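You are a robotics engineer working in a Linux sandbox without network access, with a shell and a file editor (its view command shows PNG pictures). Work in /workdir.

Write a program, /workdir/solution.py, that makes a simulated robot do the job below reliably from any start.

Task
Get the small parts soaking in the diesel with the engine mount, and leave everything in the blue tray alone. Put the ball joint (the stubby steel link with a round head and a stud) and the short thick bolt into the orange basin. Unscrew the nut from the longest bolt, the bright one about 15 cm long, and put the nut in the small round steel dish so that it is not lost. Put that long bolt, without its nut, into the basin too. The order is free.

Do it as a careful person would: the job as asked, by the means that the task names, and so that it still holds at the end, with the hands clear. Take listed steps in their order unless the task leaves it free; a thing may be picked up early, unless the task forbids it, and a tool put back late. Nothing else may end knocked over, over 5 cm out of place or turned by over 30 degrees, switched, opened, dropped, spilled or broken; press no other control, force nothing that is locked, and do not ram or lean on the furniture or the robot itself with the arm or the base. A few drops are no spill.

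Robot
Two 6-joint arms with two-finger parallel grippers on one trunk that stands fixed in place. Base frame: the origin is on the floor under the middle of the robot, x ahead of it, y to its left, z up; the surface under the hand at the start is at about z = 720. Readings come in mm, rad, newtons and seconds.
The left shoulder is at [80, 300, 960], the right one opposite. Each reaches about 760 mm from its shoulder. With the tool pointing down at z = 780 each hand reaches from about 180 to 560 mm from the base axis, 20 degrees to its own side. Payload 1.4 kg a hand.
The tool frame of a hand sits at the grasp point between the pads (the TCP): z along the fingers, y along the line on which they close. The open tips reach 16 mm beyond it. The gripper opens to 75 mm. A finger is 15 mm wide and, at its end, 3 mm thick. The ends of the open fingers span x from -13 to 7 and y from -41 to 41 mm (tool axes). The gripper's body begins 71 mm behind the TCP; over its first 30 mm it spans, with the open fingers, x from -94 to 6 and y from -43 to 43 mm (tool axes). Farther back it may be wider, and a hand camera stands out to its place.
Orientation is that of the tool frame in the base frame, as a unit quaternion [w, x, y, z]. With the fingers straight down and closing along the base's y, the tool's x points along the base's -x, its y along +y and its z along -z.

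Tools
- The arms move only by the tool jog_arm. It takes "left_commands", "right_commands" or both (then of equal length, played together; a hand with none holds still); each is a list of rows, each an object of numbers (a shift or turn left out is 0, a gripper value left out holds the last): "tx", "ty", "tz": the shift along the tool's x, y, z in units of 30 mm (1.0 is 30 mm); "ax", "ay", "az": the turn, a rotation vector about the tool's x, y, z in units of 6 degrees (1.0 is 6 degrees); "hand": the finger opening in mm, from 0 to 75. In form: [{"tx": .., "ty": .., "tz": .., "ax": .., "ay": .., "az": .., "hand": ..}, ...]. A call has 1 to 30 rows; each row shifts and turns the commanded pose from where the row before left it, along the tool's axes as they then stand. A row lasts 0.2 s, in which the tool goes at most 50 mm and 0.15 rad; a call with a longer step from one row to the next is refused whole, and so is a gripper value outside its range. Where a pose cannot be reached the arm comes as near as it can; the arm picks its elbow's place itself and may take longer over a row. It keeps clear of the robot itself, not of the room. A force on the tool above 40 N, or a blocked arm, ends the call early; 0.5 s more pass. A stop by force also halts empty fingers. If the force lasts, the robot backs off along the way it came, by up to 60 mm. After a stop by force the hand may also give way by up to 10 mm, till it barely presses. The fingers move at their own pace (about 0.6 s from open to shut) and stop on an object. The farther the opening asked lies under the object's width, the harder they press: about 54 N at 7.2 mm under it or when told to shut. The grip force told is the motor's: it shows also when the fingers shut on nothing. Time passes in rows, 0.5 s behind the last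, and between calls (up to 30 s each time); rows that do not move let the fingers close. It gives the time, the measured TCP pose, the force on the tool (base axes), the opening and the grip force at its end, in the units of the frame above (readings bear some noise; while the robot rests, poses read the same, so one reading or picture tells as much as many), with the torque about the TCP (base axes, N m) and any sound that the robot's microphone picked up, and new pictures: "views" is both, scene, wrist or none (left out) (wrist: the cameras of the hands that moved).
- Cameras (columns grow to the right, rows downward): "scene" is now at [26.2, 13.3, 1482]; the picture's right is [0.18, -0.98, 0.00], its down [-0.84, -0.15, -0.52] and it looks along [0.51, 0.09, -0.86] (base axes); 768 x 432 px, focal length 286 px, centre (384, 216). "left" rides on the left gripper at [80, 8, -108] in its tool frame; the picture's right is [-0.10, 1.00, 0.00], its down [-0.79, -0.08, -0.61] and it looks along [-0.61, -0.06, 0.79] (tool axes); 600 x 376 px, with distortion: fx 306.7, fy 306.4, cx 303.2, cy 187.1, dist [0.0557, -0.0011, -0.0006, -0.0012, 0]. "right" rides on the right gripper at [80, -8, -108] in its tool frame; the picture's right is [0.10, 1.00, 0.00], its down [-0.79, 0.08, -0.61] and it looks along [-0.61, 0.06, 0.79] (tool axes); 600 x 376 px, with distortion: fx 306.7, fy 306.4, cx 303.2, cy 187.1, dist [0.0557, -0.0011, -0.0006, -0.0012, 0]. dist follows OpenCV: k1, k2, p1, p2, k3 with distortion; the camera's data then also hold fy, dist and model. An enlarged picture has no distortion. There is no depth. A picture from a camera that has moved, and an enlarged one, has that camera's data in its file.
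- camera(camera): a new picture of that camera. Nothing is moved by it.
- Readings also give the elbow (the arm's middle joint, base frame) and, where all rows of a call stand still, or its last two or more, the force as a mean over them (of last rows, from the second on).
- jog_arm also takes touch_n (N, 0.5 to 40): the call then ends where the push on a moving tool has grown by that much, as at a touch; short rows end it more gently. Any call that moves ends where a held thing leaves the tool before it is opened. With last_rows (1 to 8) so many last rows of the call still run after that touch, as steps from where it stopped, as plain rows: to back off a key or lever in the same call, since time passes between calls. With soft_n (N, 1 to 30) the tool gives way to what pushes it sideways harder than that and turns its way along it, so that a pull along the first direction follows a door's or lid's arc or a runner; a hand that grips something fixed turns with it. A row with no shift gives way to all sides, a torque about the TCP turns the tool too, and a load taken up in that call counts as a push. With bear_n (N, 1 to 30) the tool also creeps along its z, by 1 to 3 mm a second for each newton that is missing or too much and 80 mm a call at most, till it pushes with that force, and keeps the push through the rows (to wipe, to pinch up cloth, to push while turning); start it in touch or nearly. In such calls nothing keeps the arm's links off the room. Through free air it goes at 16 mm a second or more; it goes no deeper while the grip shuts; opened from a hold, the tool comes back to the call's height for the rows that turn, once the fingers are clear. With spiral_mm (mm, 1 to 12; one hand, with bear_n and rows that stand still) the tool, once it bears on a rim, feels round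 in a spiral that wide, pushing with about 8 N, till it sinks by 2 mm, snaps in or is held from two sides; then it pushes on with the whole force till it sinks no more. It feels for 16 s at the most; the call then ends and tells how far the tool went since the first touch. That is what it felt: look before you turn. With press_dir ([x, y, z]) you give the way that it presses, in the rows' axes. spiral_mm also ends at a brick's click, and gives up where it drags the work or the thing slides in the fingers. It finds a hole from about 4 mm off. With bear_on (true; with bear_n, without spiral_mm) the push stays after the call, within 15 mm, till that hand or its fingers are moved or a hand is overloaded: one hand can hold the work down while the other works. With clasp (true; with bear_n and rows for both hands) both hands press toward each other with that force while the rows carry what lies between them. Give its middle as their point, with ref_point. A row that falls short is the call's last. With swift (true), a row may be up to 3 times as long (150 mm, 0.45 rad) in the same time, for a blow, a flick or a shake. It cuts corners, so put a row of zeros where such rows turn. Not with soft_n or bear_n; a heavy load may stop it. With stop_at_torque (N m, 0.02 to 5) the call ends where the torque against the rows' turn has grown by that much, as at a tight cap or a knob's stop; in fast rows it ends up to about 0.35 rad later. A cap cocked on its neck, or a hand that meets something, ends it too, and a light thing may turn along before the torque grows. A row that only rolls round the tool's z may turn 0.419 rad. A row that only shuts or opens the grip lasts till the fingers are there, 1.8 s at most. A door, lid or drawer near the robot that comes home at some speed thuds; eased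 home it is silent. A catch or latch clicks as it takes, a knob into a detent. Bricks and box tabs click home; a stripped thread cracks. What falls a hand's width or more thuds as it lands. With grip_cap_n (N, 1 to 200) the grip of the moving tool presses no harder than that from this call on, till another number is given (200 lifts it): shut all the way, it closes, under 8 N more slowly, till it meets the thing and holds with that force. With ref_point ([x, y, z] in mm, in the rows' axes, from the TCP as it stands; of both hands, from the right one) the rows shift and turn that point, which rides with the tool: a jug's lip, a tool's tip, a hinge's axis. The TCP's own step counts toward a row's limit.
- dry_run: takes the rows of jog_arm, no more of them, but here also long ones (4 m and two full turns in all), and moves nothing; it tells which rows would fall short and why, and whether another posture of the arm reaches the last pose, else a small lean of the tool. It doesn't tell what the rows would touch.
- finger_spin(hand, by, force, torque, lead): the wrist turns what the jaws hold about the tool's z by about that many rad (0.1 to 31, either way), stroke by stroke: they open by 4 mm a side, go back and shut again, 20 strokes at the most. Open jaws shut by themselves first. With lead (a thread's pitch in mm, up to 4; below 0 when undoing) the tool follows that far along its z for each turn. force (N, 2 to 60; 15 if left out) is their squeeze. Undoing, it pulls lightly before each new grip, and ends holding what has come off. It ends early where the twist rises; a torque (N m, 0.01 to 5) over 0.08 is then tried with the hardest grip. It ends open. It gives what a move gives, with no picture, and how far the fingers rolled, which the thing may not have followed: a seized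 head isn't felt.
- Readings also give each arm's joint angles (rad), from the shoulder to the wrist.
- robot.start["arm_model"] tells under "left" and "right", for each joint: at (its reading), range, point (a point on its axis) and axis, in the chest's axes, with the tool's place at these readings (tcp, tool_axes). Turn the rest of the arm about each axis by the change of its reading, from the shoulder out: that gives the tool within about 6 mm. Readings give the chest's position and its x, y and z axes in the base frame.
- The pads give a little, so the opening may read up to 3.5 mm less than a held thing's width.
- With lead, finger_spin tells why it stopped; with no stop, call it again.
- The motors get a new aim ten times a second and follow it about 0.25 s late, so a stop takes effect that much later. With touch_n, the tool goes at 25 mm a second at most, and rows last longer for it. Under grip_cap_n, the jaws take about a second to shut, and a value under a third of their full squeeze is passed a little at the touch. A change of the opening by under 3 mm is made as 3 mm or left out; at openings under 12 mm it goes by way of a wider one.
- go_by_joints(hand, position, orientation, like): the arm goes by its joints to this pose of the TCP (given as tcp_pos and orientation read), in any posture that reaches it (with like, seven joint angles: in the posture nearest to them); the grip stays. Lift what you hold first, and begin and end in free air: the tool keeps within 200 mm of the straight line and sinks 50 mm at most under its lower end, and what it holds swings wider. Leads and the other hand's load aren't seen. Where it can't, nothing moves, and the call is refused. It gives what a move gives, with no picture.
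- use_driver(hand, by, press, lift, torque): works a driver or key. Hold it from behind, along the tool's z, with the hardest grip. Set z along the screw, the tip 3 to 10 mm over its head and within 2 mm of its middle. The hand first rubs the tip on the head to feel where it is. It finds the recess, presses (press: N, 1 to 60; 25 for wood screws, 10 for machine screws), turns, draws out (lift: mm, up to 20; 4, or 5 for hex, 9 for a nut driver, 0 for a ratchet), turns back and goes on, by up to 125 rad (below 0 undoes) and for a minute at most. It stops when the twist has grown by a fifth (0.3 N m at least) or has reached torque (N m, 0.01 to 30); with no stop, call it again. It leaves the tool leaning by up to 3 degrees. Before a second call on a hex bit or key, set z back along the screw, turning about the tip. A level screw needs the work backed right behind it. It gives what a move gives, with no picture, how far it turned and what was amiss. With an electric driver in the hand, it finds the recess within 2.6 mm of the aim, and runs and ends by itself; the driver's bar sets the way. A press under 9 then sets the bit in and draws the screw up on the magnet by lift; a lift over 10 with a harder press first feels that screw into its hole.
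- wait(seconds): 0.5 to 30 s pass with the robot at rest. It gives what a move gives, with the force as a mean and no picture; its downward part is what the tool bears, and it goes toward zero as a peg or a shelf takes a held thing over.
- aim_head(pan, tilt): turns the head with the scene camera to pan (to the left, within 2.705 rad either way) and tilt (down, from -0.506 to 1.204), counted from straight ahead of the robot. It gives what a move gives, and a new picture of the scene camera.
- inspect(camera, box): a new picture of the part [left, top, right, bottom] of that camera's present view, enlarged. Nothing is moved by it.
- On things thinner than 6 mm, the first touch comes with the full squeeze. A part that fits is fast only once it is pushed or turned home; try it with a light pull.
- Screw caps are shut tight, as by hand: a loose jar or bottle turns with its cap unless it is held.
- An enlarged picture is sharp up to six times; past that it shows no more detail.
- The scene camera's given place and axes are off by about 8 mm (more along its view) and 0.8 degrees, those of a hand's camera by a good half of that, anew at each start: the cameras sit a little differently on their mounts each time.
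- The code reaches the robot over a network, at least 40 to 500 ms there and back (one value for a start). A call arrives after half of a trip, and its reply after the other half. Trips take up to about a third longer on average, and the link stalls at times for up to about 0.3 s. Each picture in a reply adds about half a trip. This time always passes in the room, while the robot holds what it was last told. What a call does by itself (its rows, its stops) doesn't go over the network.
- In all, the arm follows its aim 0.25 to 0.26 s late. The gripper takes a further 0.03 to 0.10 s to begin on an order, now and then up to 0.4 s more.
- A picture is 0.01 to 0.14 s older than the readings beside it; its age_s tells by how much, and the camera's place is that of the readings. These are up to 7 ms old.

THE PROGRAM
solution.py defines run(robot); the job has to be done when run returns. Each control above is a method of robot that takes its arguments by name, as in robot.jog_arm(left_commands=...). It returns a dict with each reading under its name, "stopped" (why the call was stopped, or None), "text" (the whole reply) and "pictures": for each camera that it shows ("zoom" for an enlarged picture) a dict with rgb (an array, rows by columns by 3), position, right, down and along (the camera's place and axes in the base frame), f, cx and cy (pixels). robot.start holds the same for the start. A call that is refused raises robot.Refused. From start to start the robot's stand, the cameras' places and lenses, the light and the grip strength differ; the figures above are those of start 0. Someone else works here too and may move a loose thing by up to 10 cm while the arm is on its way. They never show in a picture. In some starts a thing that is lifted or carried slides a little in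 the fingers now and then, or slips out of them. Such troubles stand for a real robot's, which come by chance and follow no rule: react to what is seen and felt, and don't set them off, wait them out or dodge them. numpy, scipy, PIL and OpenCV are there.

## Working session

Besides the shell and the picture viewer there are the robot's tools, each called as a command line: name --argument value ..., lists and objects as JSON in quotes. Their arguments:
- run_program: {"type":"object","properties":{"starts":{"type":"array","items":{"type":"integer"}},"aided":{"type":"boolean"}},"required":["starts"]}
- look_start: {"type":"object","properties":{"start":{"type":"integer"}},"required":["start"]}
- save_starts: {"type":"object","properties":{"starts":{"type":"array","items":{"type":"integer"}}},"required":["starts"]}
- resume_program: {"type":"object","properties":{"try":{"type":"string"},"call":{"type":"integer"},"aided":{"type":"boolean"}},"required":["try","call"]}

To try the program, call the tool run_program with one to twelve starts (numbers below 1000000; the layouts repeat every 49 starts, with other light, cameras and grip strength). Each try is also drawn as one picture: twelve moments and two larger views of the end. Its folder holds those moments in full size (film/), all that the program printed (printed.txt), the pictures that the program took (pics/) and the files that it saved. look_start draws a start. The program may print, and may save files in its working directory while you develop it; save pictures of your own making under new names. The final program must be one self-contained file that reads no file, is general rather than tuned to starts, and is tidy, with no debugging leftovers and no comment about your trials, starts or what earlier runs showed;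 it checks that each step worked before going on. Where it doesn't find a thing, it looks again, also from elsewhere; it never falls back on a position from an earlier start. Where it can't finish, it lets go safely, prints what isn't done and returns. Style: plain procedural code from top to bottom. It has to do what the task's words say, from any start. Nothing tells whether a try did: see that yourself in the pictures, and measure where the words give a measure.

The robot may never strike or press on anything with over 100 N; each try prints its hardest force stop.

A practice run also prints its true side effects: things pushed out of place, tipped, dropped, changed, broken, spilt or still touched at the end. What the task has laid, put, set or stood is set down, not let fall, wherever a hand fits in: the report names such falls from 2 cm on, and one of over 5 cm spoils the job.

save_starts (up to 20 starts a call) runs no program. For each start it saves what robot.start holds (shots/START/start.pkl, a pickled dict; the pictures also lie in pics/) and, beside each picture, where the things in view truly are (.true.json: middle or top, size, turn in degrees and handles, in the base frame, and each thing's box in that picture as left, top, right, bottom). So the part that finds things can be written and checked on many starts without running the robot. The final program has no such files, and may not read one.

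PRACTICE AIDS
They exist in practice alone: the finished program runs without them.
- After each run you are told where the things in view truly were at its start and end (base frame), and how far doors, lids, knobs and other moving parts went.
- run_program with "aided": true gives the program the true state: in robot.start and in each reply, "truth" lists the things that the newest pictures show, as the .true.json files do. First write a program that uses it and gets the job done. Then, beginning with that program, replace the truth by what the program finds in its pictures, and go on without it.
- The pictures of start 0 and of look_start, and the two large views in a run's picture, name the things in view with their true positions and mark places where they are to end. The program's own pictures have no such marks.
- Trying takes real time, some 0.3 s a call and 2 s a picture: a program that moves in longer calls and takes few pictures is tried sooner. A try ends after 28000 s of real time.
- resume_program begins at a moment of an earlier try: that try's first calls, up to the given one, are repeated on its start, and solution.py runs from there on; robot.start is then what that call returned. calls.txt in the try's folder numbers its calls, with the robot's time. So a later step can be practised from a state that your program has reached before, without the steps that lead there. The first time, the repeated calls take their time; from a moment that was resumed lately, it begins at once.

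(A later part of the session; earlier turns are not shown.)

run_program --starts '[14,24,26,28,29,30,31,32,33,34,35,36]' --aided true

```text
start 14: the program ran to its end; ended at 296 s after 143 calls; force stops 0; side effects: long bolt is still touched; picture: runs/026_start14/film.png
truly, at the start (base frame, mm): ball joint middle [406.0, -303.0, 730.0], turned -90.0 degrees; wash basin middle [590.0, -50.0, 789.0], turned -90.0 degrees; thick short bolt middle [339.0, -220.0, 727.0], turned -90.0 degrees; longest bolt middle [377.0, 220.0, 728.0], turned -90.0 degrees; ball stud middle [429.0, -334.0, 732.0], turned to -0.0 degrees (shut 0.0, open 22.0); steel parts dish middle [620.0, 270.0, 741.0], turned -90.0 degrees; wash rag middle [549.0, -141.0, 733.0], its own corners [[520.0, -169.0, 750.0], [582.0, -170.0, 740.0], [579.0, -111.0, 724.0], [518.0, -110.0, 729.0]], 96% lying open; emery paper middle [528.0, -23.0, 734.0], its own corners [[520.0, -52.0, 724.0], [559.0, -20.0, 724.0], [533.0, 7.0, 724.0], [495.0, -26.0, 730.0]], 83% lying open; engine mount middle [637.0, -47.0, 793.0], turned 120.0 degrees; stud nut middle [630.0, -10.0, 832.0], turned 120.0 degrees; mount bracket middle [600.0, 646.0, 745.0], turned -90.0 degrees
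truly, at the end (base frame, mm): ball joint middle [406.0, -303.0, 730.0], turned -90.0 degrees; wash basin middle [590.0, -50.0, 789.0], turned -90.0 degrees; thick short bolt middle [339.0, -220.0, 727.0], turned -90.0 degrees; longest bolt middle [382.0, 266.0, 734.0], turned -103.0 degrees; bolt nut middle [335.0, 279.0, 735.0], turned -103.0 degrees; steel parts dish middle [620.0, 270.0, 741.0], turned -90.0 degrees; emery paper middle [528.0, -23.0, 734.0], its own corners [[520.0, -52.0, 724.0], [559.0, -20.0, 724.0], [533.0, 7.0, 724.0], [495.0, -26.0, 730.0]], 83% lying open; engine mount middle [637.0, -47.0, 793.0], turned 120.0 degrees; mount bracket middle [600.0, 646.0, 745.0], turned -90.0 degrees; wash rag middle [549.0, -141.0, 733.0], its own corners [[520.0, -169.0, 750.0], [582.0, -170.0, 740.0], [579.0, -111.0, 724.0], [518.0, -110.0, 729.0]], 96% lying open
truly, parts that move: ball stud turns from 0 (shut) to 22 (open) degrees: -0 at the start, -0 to -0 on the way, -0 at the end
the right hand was stopped: stopped in row 30 (right hand): the arm wa
the right hand was stopped: stopped in row 2 (right hand): the arm was
the right hand was stopped: stopped in row 2 (right hand): the arm was
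the right hand was stopped: stopped in row 2 (right hand): the arm was
the right hand was stopped: stopped in row 2 (right hand): the arm was
the right hand was stopped: stopped in row 2 (right hand): the arm was
the right hand was stopped: stopped in row 2 (right hand): the arm was
the right hand was stopped: stopped in row 2 (right hand): the arm was
the right hand was stopped: stopped in row 2 (right hand): the arm was
the right hand was stopped: stopped in row 2 (right hand): the arm was
the right hand was stopped: stopped in row 2 (right hand): the arm was
the right hand was stopped: stopped in row 2 (right hand): the arm was
Not done: long bolt, short bolt, ball joint
real 1013 cpu 113 MB 259

start 24: the program ran to its end; ended at 764 s after 404 calls; force stops 0; side effects: none; picture: runs/026_start24/film.png
truly, at the start (base frame, mm): ball joint middle [406.0, -353.0, 730.0], turned -90.0 degrees; wash basin middle [590.0, -100.0, 789.0], turned -90.0 degrees; thick short bolt middle [339.0, -270.0, 727.0], turned -90.0 degrees; longest bolt middle [377.0, 170.0, 728.0], turned -90.0 degrees; ball stud middle [429.0, -384.0, 732.0], turned to -0.0 degrees (shut 0.0, open 22.0); bolt nut middle [328.0, 170.0, 728.0], turned -90.0 degrees; wash rag middle [549.0, -191.0, 733.0], its own corners [[520.0, -219.0, 750.0], [582.0, -220.0, 740.0], [579.0, -161.0, 724.0], [518.0, -160.0, 729.0]], 96% lying open; steel parts dish middle [620.0, 220.0, 741.0], turned -90.0 degrees; emery paper middle [528.0, -73.0, 734.0], its own corners [[520.0, -102.0, 724.0], [559.0, -70.0, 724.0], [533.0, -43.0, 724.0], [495.0, -76.0, 730.0]], 83% lying open; engine mount middle [637.0, -97.0, 793.0], turned 120.0 degrees; stud nut middle [630.0, -60.0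, 832.0], turned 120.0 degrees; mount bracket middle [600.0, 596.0, 745.0], turned -90.0 degrees
truly, at the end (base frame, mm): ball joint middle [546.0, -167.0, 737.0], turned 19.0 degrees; wash basin middle [590.0, -100.0, 789.0], turned -90.0 degrees; thick short bolt middle [593.0, -184.0, 734.0], turned -107.0 degrees; longest bolt middle [572.0, -120.0, 731.0], turned 36.0 degrees; mount bracket middle [600.0, 596.0, 745.0], turned -90.0 degrees
truly, parts that move: ball stud turns from 0 (shut) to 22 (open) degrees: -0 at the start, -0 to -0 on the way, -0 at the end
All done.
real 2132 cpu 142 MB 259

start 26: the program ran to its end; ended at 909 s after 391 calls; force stops 0; side effects: none; picture: runs/026_start26/film.png
truly, at the start (base frame, mm): ball joint middle [406.0, -303.0, 730.0], turned -90.0 degrees; wash basin middle [590.0, -50.0, 789.0], turned -90.0 degrees; thick short bolt middle [339.0, -220.0, 727.0], turned -90.0 degrees; longest bolt middle [377.0, 220.0, 728.0], turned -90.0 degrees; ball stud middle [429.0, -334.0, 732.0], turned to -0.0 degrees (shut 0.0, open 22.0); wash rag middle [549.0, -141.0, 733.0], its own corners [[520.0, -169.0, 750.0], [582.0, -170.0, 740.0], [579.0, -111.0, 724.0], [518.0, -110.0, 729.0]], 96% lying open; steel parts dish middle [620.0, 270.0, 741.0], turned -90.0 degrees; emery paper middle [528.0, -23.0, 734.0], its own corners [[520.0, -52.0, 724.0], [559.0, -20.0, 724.0], [533.0, 7.0, 724.0], [495.0, -26.0, 730.0]], 83% lying open; engine mount middle [637.0, -47.0, 793.0], turned 120.0 degrees; stud nut middle [630.0, -10.0, 832.0], turned 120.0 degrees; mount bracket middle [600.0, 646.0, 745.0], turned -90.0 degrees
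truly, at the end (base frame, mm): ball joint middle [553.0, -122.0, 737.0], turned 38.0 degrees; wash basin middle [590.0, -50.0, 789.0], turned -90.0 degrees; thick short bolt middle [592.0, -133.0, 733.0], turned -118.0 degrees; longest bolt middle [571.0, -68.0, 731.0], turned 36.0 degrees; mount bracket middle [600.0, 646.0, 745.0], turned -90.0 degrees
truly, parts that move: ball stud turns from 0 (shut) to 22 (open) degrees: -0 at the start, -0 to -0 on the way, -0 at the end
All done.
real 2355 cpu 149 MB 260

start 28: the program ran to its end; ended at 886 s after 400 calls; force stops 0; side effects: none; picture: runs/026_start28/film.png
truly, at the start (base frame, mm): ball joint middle [456.0, -353.0, 730.0], turned -90.0 degrees; wash basin middle [640.0, -100.0, 789.0], turned -90.0 degrees; thick short bolt middle [389.0, -270.0, 727.0], turned -90.0 degrees; longest bolt middle [427.0, 170.0, 728.0], turned -90.0 degrees; ball stud middle [479.0, -384.0, 732.0], turned to -0.0 degrees (shut 0.0, open 22.0); bolt nut middle [378.0, 170.0, 728.0], turned -90.0 degrees; wash rag middle [599.0, -191.0, 733.0], its own corners [[570.0, -219.0, 750.0], [632.0, -220.0, 740.0], [629.0, -161.0, 724.0], [568.0, -160.0, 729.0]], 96% lying open; steel parts dish middle [670.0, 220.0, 741.0], turned -90.0 degrees; emery paper middle [578.0, -73.0, 734.0], its own corners [[570.0, -102.0, 724.0], [609.0, -70.0, 724.0], [583.0, -43.0, 724.0], [545.0, -76.0, 730.0]], 83% lying open; engine mount middle [687.0, -97.0, 793.0], turned 120.0 degrees; stud nut middle [680.0, -60.0, 832.0], turned 120.0 degrees; mount bracket middle [650.0, 596.0, 745.0], turned -90.0 degrees
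truly, at the end (base frame, mm): ball joint middle [593.0, -163.0, 737.0], turned 26.0 degrees; wash basin middle [640.0, -100.0, 789.0], turned -90.0 degrees; thick short bolt middle [643.0, -188.0, 735.0], turned -108.0 degrees; longest bolt middle [621.0, -122.0, 731.0], turned 35.0 degrees; mount bracket middle [650.0, 596.0, 745.0], turned -90.0 degrees
truly, parts that move: ball stud turns from 0 (shut) to 22 (open) degrees: -0 at the start, -0 to -0 on the way, -0 at the end
the right hand was stopped: stopped in row 5 (right hand): the held th
the ball joint has slipped from the right hand
All done.
real 2359 cpu 160 MB 296

start 29: the program ran to its end; ended at 753 s after 388 calls; force stops 0; side effects: none; picture: runs/026_start29/film.png
truly, at the start (base frame, mm): ball joint middle [456.0, -303.0, 730.0], turned -90.0 degrees; wash basin middle [640.0, -50.0, 789.0], turned -90.0 degrees; thick short bolt middle [389.0, -220.0, 727.0], turned -90.0 degrees; longest bolt middle [427.0, 220.0, 728.0], turned -90.0 degrees; ball stud middle [479.0, -334.0, 732.0], turned to -0.0 degrees (shut 0.0, open 22.0); bolt nut middle [378.0, 220.0, 728.0], turned -90.0 degrees; wash rag middle [599.0, -141.0, 733.0], its own corners [[570.0, -169.0, 750.0], [632.0, -170.0, 740.0], [629.0, -111.0, 724.0], [568.0, -110.0, 729.0]], 96% lying open; steel parts dish middle [670.0, 270.0, 741.0], turned -90.0 degrees; emery paper middle [578.0, -23.0, 734.0], its own corners [[570.0, -52.0, 724.0], [609.0, -20.0, 724.0], [583.0, 7.0, 724.0], [545.0, -26.0, 730.0]], 83% lying open; engine mount middle [687.0, -47.0, 793.0], turned 120.0 degrees
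truly, at the end (base frame, mm): ball joint middle [600.0, -115.0, 736.0], turned 25.0 degrees; wash basin middle [640.0, -50.0, 789.0], turned -90.0 degrees; thick short bolt middle [648.0, -136.0, 735.0], turned -110.0 degrees; longest bolt middle [628.0, -75.0, 732.0], turned 29.0 degrees; mount bracket middle [650.0, 646.0, 745.0], turned -90.0 degrees
truly, parts that move: ball stud turns from 0 (shut) to 22 (open) degrees: -0 at the start, -0 to -0 on the way, -0 at the end
All done.
real 2168 cpu 138 MB 258

start 30: the program ran to its end; ended at 844 s after 393 calls; force stops 0; side effects: none; picture: runs/026_start30/film.png
truly, at the start (base frame, mm): ball joint middle [456.0, -253.0, 730.0], turned -90.0 degrees; wash basin middle [640.0, 0.0, 789.0], turned -90.0 degrees; thick short bolt middle [389.0, -170.0, 727.0], turned -90.0 degrees; longest bolt middle [427.0, 270.0, 728.0], turned -90.0 degrees; bolt nut middle [378.0, 270.0, 728.0], turned -90.0 degrees; ball stud middle [479.0, -284.0, 732.0], turned to -0.0 degrees (shut 0.0, open 22.0); steel parts dish middle [670.0, 320.0, 741.0], turned -90.0 degrees; wash rag middle [599.0, -91.0, 733.0], its own corners [[570.0, -119.0, 750.0], [632.0, -120.0, 740.0], [629.0, -61.0, 724.0], [568.0, -60.0, 729.0]], 96% lying open; emery paper middle [578.0, 27.0, 734.0], its own corners [[570.0, -2.0, 724.0], [609.0, 30.0, 724.0], [583.0, 57.0, 724.0], [545.0, 24.0, 730.0]], 83% lying open; engine mount middle [687.0, 3.0, 793.0], turned 120.0 degrees
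truly, at the end (base frame, mm): ball joint middle [595.0, -76.0, 740.0], turned 21.0 degrees; wash basin middle [640.0, 0.0, 789.0], turned -90.0 degrees; thick short bolt middle [641.0, -86.0, 734.0], turned -104.0 degrees; mount bracket middle [650.0, 696.0, 745.0], turned -90.0 degrees
truly, parts that move: ball stud turns from 0 (shut) to 22 (open) degrees: -0 at the start, -0 to -0 on the way, -0 at the end
All done.
real 2377 cpu 147 MB 259

start 31: the program ran to its end; ended at 894 s after 415 calls; force stops 0; side effects: none; picture: runs/026_start31/film.png
truly, at the start (base frame, mm): ball joint middle [406.0, -303.0, 730.0], turned -90.0 degrees; wash basin middle [590.0, -50.0, 789.0], turned -90.0 degrees; thick short bolt middle [339.0, -220.0, 727.0], turned -90.0 degrees; longest bolt middle [377.0, 220.0, 728.0], turned -90.0 degrees; ball stud middle [429.0, -334.0, 732.0], turned to -0.0 degrees (shut 0.0, open 22.0); wash rag middle [549.0, -141.0, 733.0], its own corners [[520.0, -169.0, 750.0], [582.0, -170.0, 740.0], [579.0, -111.0, 724.0], [518.0, -110.0, 729.0]], 96% lying open; steel parts dish middle [620.0, 270.0, 741.0], turned -90.0 degrees; emery paper middle [528.0, -23.0, 734.0], its own corners [[520.0, -52.0, 724.0], [559.0, -20.0, 724.0], [533.0, 7.0, 724.0], [495.0, -26.0, 730.0]], 83% lying open; engine mount middle [637.0, -47.0, 793.0], turned 120.0 degrees; stud nut middle [630.0, -10.0, 832.0], turned 120.0 degrees; mount bracket middle [600.0, 646.0, 745.0], turned -90.0 degrees
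truly, at the end (base frame, mm): ball joint middle [546.0, -117.0, 737.0], turned 24.0 degrees; wash basin middle [590.0, -50.0, 789.0], turned -90.0 degrees; mount bracket middle [600.0, 646.0, 745.0], turned -90.0 degrees
truly, parts that move: ball stud turns from 0 (shut) to 22 (open) degrees: -0 at the start, -0 to -0 on the way, -0 at the end
All done.
real 2353 cpu 152 MB 258

start 32: the program ran to its end; ended at 815 s after 392 calls; force stops 0; side effects: none; picture: runs/026_start32/film.png
truly, at the start (base frame, mm): ball joint middle [506.0, -303.0, 730.0], turned -90.0 degrees; wash basin middle [690.0, -50.0, 789.0], turned -90.0 degrees; thick short bolt middle [439.0, -220.0, 727.0], turned -90.0 degrees; longest bolt middle [477.0, 220.0, 728.0], turned -90.0 degrees; bolt nut middle [428.0, 220.0, 728.0], turned -90.0 degrees; ball stud middle [529.0, -334.0, 732.0], turned to -0.0 degrees (shut 0.0, open 22.0); wash rag middle [649.0, -141.0, 733.0], its own corners [[620.0, -169.0, 750.0], [682.0, -170.0, 740.0], [679.0, -111.0, 724.0], [618.0, -110.0, 729.0]], 96% lying open; steel parts dish middle [720.0, 270.0, 741.0], turned -90.0 degrees; emery paper middle [628.0, -23.0, 734.0], its own corners [[620.0, -52.0, 724.0], [659.0, -20.0, 724.0], [633.0, 7.0, 724.0], [595.0, -26.0, 730.0]], 83% lying open; engine mount middle [737.0, -47.0, 793.0], turned 120.0 degrees
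truly, at the end (base frame, mm): ball joint middle [647.0, -117.0, 737.0], turned 29.0 degrees; wash basin middle [690.0, -50.0, 789.0], turned -90.0 degrees
truly, parts that move: ball stud turns from 0 (shut) to 22 (open) degrees: -0 at the start, -0 to -0 on the way, 0 at the end
All done.
real 2244 cpu 157 MB 259

start 33: the program ran to its end; ended at 722 s after 392 calls; force stops 0; side effects: none; picture: runs/026_start33/film.png
truly, at the start (base frame, mm): ball joint middle [456.0, -353.0, 730.0], turned -90.0 degrees; wash basin middle [640.0, -100.0, 789.0], turned -90.0 degrees; thick short bolt middle [389.0, -270.0, 727.0], turned -90.0 degrees; longest bolt middle [427.0, 170.0, 728.0], turned -90.0 degrees; ball stud middle [479.0, -384.0, 732.0], turned to -0.0 degrees (shut 0.0, open 22.0); bolt nut middle [378.0, 170.0, 728.0], turned -90.0 degrees; wash rag middle [599.0, -191.0, 733.0], its own corners [[570.0, -219.0, 750.0], [632.0, -220.0, 740.0], [629.0, -161.0, 724.0], [568.0, -160.0, 729.0]], 96% lying open; steel parts dish middle [670.0, 220.0, 741.0], turned -90.0 degrees; emery paper middle [578.0, -73.0, 734.0], its own corners [[570.0, -102.0, 724.0], [609.0, -70.0, 724.0], [583.0, -43.0, 724.0], [545.0, -76.0, 730.0]], 83% lying open; engine mount middle [687.0, -97.0, 793.0], turned 120.0 degrees; stud nut middle [680.0, -60.0, 832.0], turned 120.0 degrees; mount bracket middle [650.0, 596.0, 745.0], turned -90.0 degrees
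truly, at the end (base frame, mm): ball joint middle [597.0, -169.0, 737.0], turned 25.0 degrees; wash basin middle [640.0, -100.0, 789.0], turned -90.0 degrees; mount bracket middle [650.0, 596.0, 745.0], turned -90.0 degrees
truly, parts that move: ball stud turns from 0 (shut) to 22 (open) degrees: -0 at the start, -0 to -0 on the way, -0 at the end
All done.
real 2092 cpu 138 MB 258

start 34: the program ran to its end; ended at 791 s after 402 calls; force stops 0; side effects: none; picture: runs/026_start34/film.png
truly, at the start (base frame, mm): ball joint middle [456.0, -303.0, 730.0], turned -90.0 degrees; wash basin middle [640.0, -50.0, 789.0], turned -90.0 degrees; thick short bolt middle [389.0, -220.0, 727.0], turned -90.0 degrees; longest bolt middle [427.0, 220.0, 728.0], turned -90.0 degrees; ball stud middle [479.0, -334.0, 732.0], turned to -0.0 degrees (shut 0.0, open 22.0); bolt nut middle [378.0, 220.0, 728.0], turned -90.0 degrees; wash rag middle [599.0, -141.0, 733.0], its own corners [[570.0, -169.0, 750.0], [632.0, -170.0, 740.0], [629.0, -111.0, 724.0], [568.0, -110.0, 729.0]], 96% lying open; steel parts dish middle [670.0, 270.0, 741.0], turned -90.0 degrees; emery paper middle [578.0, -23.0, 734.0], its own corners [[570.0, -52.0, 724.0], [609.0, -20.0, 724.0], [583.0, 7.0, 724.0], [545.0, -26.0, 730.0]], 83% lying open; engine mount middle [687.0, -47.0, 793.0], turned 120.0 degrees; mount bracket middle [650.0, 646.0, 745.0], turned -90.0 degrees
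truly, at the end (base frame, mm): ball joint middle [596.0, -119.0, 737.0], turned 25.0 degrees; wash basin middle [640.0, -50.0, 789.0], turned -90.0 degrees; thick short bolt middle [646.0, -135.0, 735.0], turned -115.0 degrees; longest bolt middle [625.0, -71.0, 731.0], turned 35.0 degrees; mount bracket middle [650.0, 646.0, 745.0], turned -90.0 degrees
truly, parts that move: ball stud turns from 0 (shut) to 22 (open) degrees: -0 at the start, -0 to -0 on the way, -0 at the end
the short bolt is not where it was
All done.
real 2230 cpu 147 MB 291

start 35: the program ran to its end; ended at 876 s after 386 calls; force stops 0; side effects: none; picture: runs/026_start35/film.png
truly, at the start (base frame, mm): ball joint middle [506.0, -303.0, 730.0], turned -90.0 degrees; wash basin middle [690.0, -50.0, 789.0], turned -90.0 degrees; thick short bolt middle [439.0, -220.0, 727.0], turned -90.0 degrees; longest bolt middle [477.0, 220.0, 728.0], turned -90.0 degrees; bolt nut middle [428.0, 220.0, 728.0], turned -90.0 degrees; ball stud middle [529.0, -334.0, 732.0], turned to -0.0 degrees (shut 0.0, open 22.0); wash rag middle [649.0, -141.0, 733.0], its own corners [[620.0, -169.0, 750.0], [682.0, -170.0, 740.0], [679.0, -111.0, 724.0], [618.0, -110.0, 729.0]], 96% lying open; steel parts dish middle [720.0, 270.0, 741.0], turned -90.0 degrees; emery paper middle [628.0, -23.0, 734.0], its own corners [[620.0, -52.0, 724.0], [659.0, -20.0, 724.0], [633.0, 7.0, 724.0], [595.0, -26.0, 730.0]], 83% lying open; engine mount middle [737.0, -47.0, 793.0], turned 120.0 degrees
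truly, at the end (base frame, mm): ball joint middle [650.0, -114.0, 736.0], turned 29.0 degrees; wash basin middle [690.0, -50.0, 789.0], turned -90.0 degrees; thick short bolt middle [697.0, -131.0, 735.0], turned -143.0 degrees
truly, parts that move: ball stud turns from 0 (shut) to 22 (open) degrees: -0 at the start, -0 to -0 on the way, 0 at the end
All done.
real 2367 cpu 151 MB 258

start 36: the program ran to its end; ended at 730 s after 383 calls; force stops 0; side effects: none; picture: runs/026_start36/film.png
truly, at the start (base frame, mm): ball joint middle [456.0, -353.0, 730.0], turned -90.0 degrees; wash basin middle [640.0, -100.0, 789.0], turned -90.0 degrees; thick short bolt middle [389.0, -270.0, 727.0], turned -90.0 degrees; longest bolt middle [427.0, 170.0, 728.0], turned -90.0 degrees; ball stud middle [479.0, -384.0, 732.0], turned to -0.0 degrees (shut 0.0, open 22.0); bolt nut middle [378.0, 170.0, 728.0], turned -90.0 degrees; wash rag middle [599.0, -191.0, 733.0], its own corners [[570.0, -219.0, 750.0], [632.0, -220.0, 740.0], [629.0, -161.0, 724.0], [568.0, -160.0, 729.0]], 96% lying open; steel parts dish middle [670.0, 220.0, 741.0], turned -90.0 degrees; emery paper middle [578.0, -73.0, 734.0], its own corners [[570.0, -102.0, 724.0], [609.0, -70.0, 724.0], [583.0, -43.0, 724.0], [545.0, -76.0, 730.0]], 83% lying open; engine mount middle [687.0, -97.0, 793.0], turned 120.0 degrees; stud nut middle [680.0, -60.0, 832.0], turned 120.0 degrees; mount bracket middle [650.0, 596.0, 745.0], turned -90.0 degrees
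truly, at the end (base frame, mm): ball joint middle [597.0, -167.0, 737.0], turned 24.0 degrees; wash basin middle [640.0, -100.0, 789.0], turned -90.0 degrees; thick short bolt middle [651.0, -181.0, 734.0], turned -124.0 degrees; longest bolt middle [625.0, -124.0, 731.0], turned 30.0 degrees; mount bracket middle [650.0, 596.0, 745.0], turned -90.0 degrees
truly, parts that move: ball stud turns from 0 (shut) to 22 (open) degrees: -0 at the start, -0 to -0 on the way, -0 at the end
All done.
real 2113 cpu 145 MB 258
```

```bash
cd /workdir; sed -n '/checkpoint s79\|handover/,$p' runs/026_start14/notes.txt | sed 's/  */ /g' | cut -c1-230 | head -48; echo; sed -n '/grasp right ball/,$p' runs/026_start28/notes.txt | sed 's/  */ /g' | cut -c1-200 | head -40; grep -c ASTRAY runs/026*/notes.txt | tr '\n' ' '
```

```text
[191] handover 40 [397.24 230.1 905. ] [0.71 0.71 0. ] [ 0. 0. -1.]
[191] truth longest bolt [468.0, 322.0, 898.0] -134.0
[191] truth bolt nut [433.0, 355.0, 897.0] -134.0
[197] truth longest bolt [468.0, 320.0, 903.0] -135.0
[197] truth bolt nut [434.0, 354.0, 902.0] -135.0
[200] travel right 45 49 top 1037.68
[216] truth longest bolt [393.0, 244.0, 898.0] -136.0
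[216] truth bolt nut [359.0, 278.0, 897.0] -136.0
[219] truth longest bolt [391.0, 242.0, 903.0] -135.0
[219] truth bolt nut [357.0, 276.0, 901.0] -135.0
[223] passed 8.4 [-0.32 -1.11 -5.59]
[223] truth longest bolt [391.0, 242.0, 898.0] -135.0
[223] truth bolt nut [356.0, 276.0, 897.0] -135.0
[225] checkpoint s90 calls 90
[225] unscrew at 32 [393. 240. 865.] [-0.12 0.12 0.98] 60
[232] truth longest bolt [392.0, 248.0, 865.0] -132.0
[232] truth bolt nut [387.0, 257.0, 912.0] -132.0
[232] !! STOPPED jog_arm stopped in row 30 (right hand): the arm was blocked; the commanded pose is now the measured one
[242] !! the right hand was stopped: stopped in row 30 (right hand): the arm was blocked; the commanded pose is now the measured one
[242] truth longest bolt [392.0, 247.0, 861.0] -132.0
[242] truth bolt nut [387.0, 257.0, 908.0] -132.0
[242] !! STOPPED jog_arm stopped in row 2 (right hand): the arm was blocked; the commanded pose is now the measured one
[245] !! the right hand was stopped: stopped in row 2 (right hand): the arm was blocked; the commanded pose is now the measured one
[245] truth longest bolt [391.0, 246.0, 856.0] -132.0
[245] truth bolt nut [387.0, 257.0, 903.0] -132.0
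[245] !! STOPPED jog_arm stopped in row 2 (right hand): the arm was blocked; the commanded pose is now the measured one
[248] !! the right hand was stopped: stopped in row 2 (right hand): the arm was blocked; the commanded pose is now the measured one
[248] truth longest bolt [391.0, 245.0, 852.0] -133.0
[248] truth bolt nut [387.0, 256.0, 899.0] -133.0
[248] !! STOPPED jog_arm stopped in row 2 (right hand): the arm was blocked; the commanded pose is now the measured one
[250] !! the right hand was stopped: stopped in row 2 (right hand): the arm was blocked; the commanded pose is now the measured one
[250] truth longest bolt [390.0, 244.0, 848.0] -133.0
[250] truth bolt nut [387.0, 256.0, 895.0] -133.0
[250] !! STOPPED jog_arm stopped in row 2 (right hand): the arm was blocked; the commanded pose is now the measured one
[253] !! the right hand was stopped: stopped in row 2 (right hand): the arm was blocked; the commanded pose is now the measured one
[253] truth longest bolt [390.0, 243.0, 844.0] -133.0
[253] truth bolt nut [387.0, 256.0, 891.0] -133.0
[253] !! STOPPED jog_arm stopped in row 2 (right hand): the arm was blocked; the commanded pose is now the measured one
[256] !! the right hand was stopped: stopped in row 2 (right hand): the arm was blocked; the commanded pose is now the measured one
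[256] truth longest bolt [389.0, 242.0, 841.0] -133.0
[256] truth bolt nut [387.0, 256.0, 887.0] -133.0
[256] !! STOPPED jog_arm stopped in row 2 (right hand): the arm was blocked; the commanded pose is now the measured one
[259] !! the right hand was stopped: stopped in row 2 (right hand): the arm was blocked; the commanded pose is now the measured one
[259] truth longest bolt [389.0, 241.0, 837.0] -133.0
[259] truth bolt nut [386.0, 255.0, 883.0] -133.0
[259] !! STOPPED jog_arm stopped in row 2 (right hand): the arm was blocked; the commanded pose is now the measured one
[262] !! the right hand was stopped: stopped in row 2 (right hand): the arm was blocked; the commanded pose is now the measured one
[262] truth longest bolt [388.0, 240.0, 833.0] -133.0

[769] grasp right ball joint merit 18.2 gap 20 z [ 0.21 0.01 -0.98] y [-0.06 1. 0. ] grip [41.47 -0. 6.9 ]
[785] ball joint score 0.56 at [ 476. -350. 731.] yaw 190.0 roll 0 next 0
[797] above grasp [ 0.4 -0.46 -0.38] [-3.8, 0.1, 2.3]
[798] at grasp [-0.18 -0.46 -0.92] [-3.6, -0.6, 1.8]
[798] truth ball joint [458.0, -352.0, 730.0] -94.0
[800] gripped ball joint 17.3 [-2.45 -0.26 -1.02] [0.1, -0.3, 0.4]
[800] truth ball joint [444.0, -349.0, 730.0] -95.0
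[800] !! STOPPED jog_arm stopped in row 5 (right hand): the held thing left the tool; the commanded pose is now the measured one
[802] !! the right hand was stopped: stopped in row 5 (right hand): the held thing left the tool; the commanded pose is now the measured one
[805] !! the ball joint has slipped from the right hand
[807] checkpoint s358 calls 358
[811] basin [ 640 -100] 0.8 0.56
[811] dish scene [668 220] 0.68
[811] ball joint score 0.58 at [ 466. -350. 731.] yaw 180.0 roll 0 next 0.55
[811] grasp right ball joint merit 20.0 gap 20 z [ 0. 0. -1.] y [0. 1. 0.] grip [40. 0. 6.]
[831] ball joint score 0.51 at [ 466. -349. 731.] yaw 183.33 roll 0 next 0
[837] above grasp [-1.49 0.28 -2.25] [-1.3, 0.4, 2.2]
[839] at grasp [-1.33 0.08 -1.83] [1.1, -0.2, 2.0]
[840] gripped ball joint 17.4 [-0.6 0.28 -1.13] [1.0, 1.0, 1.6]
[840] truth ball joint [436.0, -347.0, 743.0] -99.0
[842] checkpoint s377 calls 377
[842] basin [ 640 -100] 0.79 0.56
[842] release right ball joint gap 15 middle [ 605.77 -156.39 745.03] top 750.27 axis [ 0.49 -0.85 0.17] z [ 0.24 -0.06 -0.97] away [-0.24 0.06 0.97]
[842] truth ball joint [530.0, -232.0, 931.0] 16.0
[856] truth ball joint [568.0, -163.0, 821.0] 23.0
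[858] truth ball joint [573.0, -160.0, 822.0] 23.0
[860] basin [ 640 -101] 0.53 0.48
[860] truth ball joint [588.0, -160.0, 751.0] 23.0
[863] truth ball joint [589.0, -163.0, 750.0] 23.0
[864] truth ball joint [592.0, -164.0, 740.0] 23.0
[866] at release [ 0.01 -0.24 0.06]
[866] truth ball joint [593.0, -163.0, 737.0] 26.0
[870] checkpoint s389 calls 389
[880] basin [ 640 -100] 0.8 0.55
[880] dish scene [668 220] 0.68
[880] new in basin 4569
[880] checkpoint s400 calls 400
[880] !! All done.
[880] !! real 2359 cpu 160 MB 296
runs/026_start14/notes.txt:0 runs/026_start24/notes.txt:0 runs/026_start26/notes.txt:0 runs/026_start28/notes.txt:0 runs/026_start29/notes.txt:0 runs/026_start30/notes.txt:0 runs/026_start31/notes.txt:0 runs/026_start32/notes.txt:0 runs/026_start33/notes.txt:0 runs/026_start34/notes.txt:0 runs/026_start35/notes.txt:0 runs/026_start36/notes.txt:0 
```

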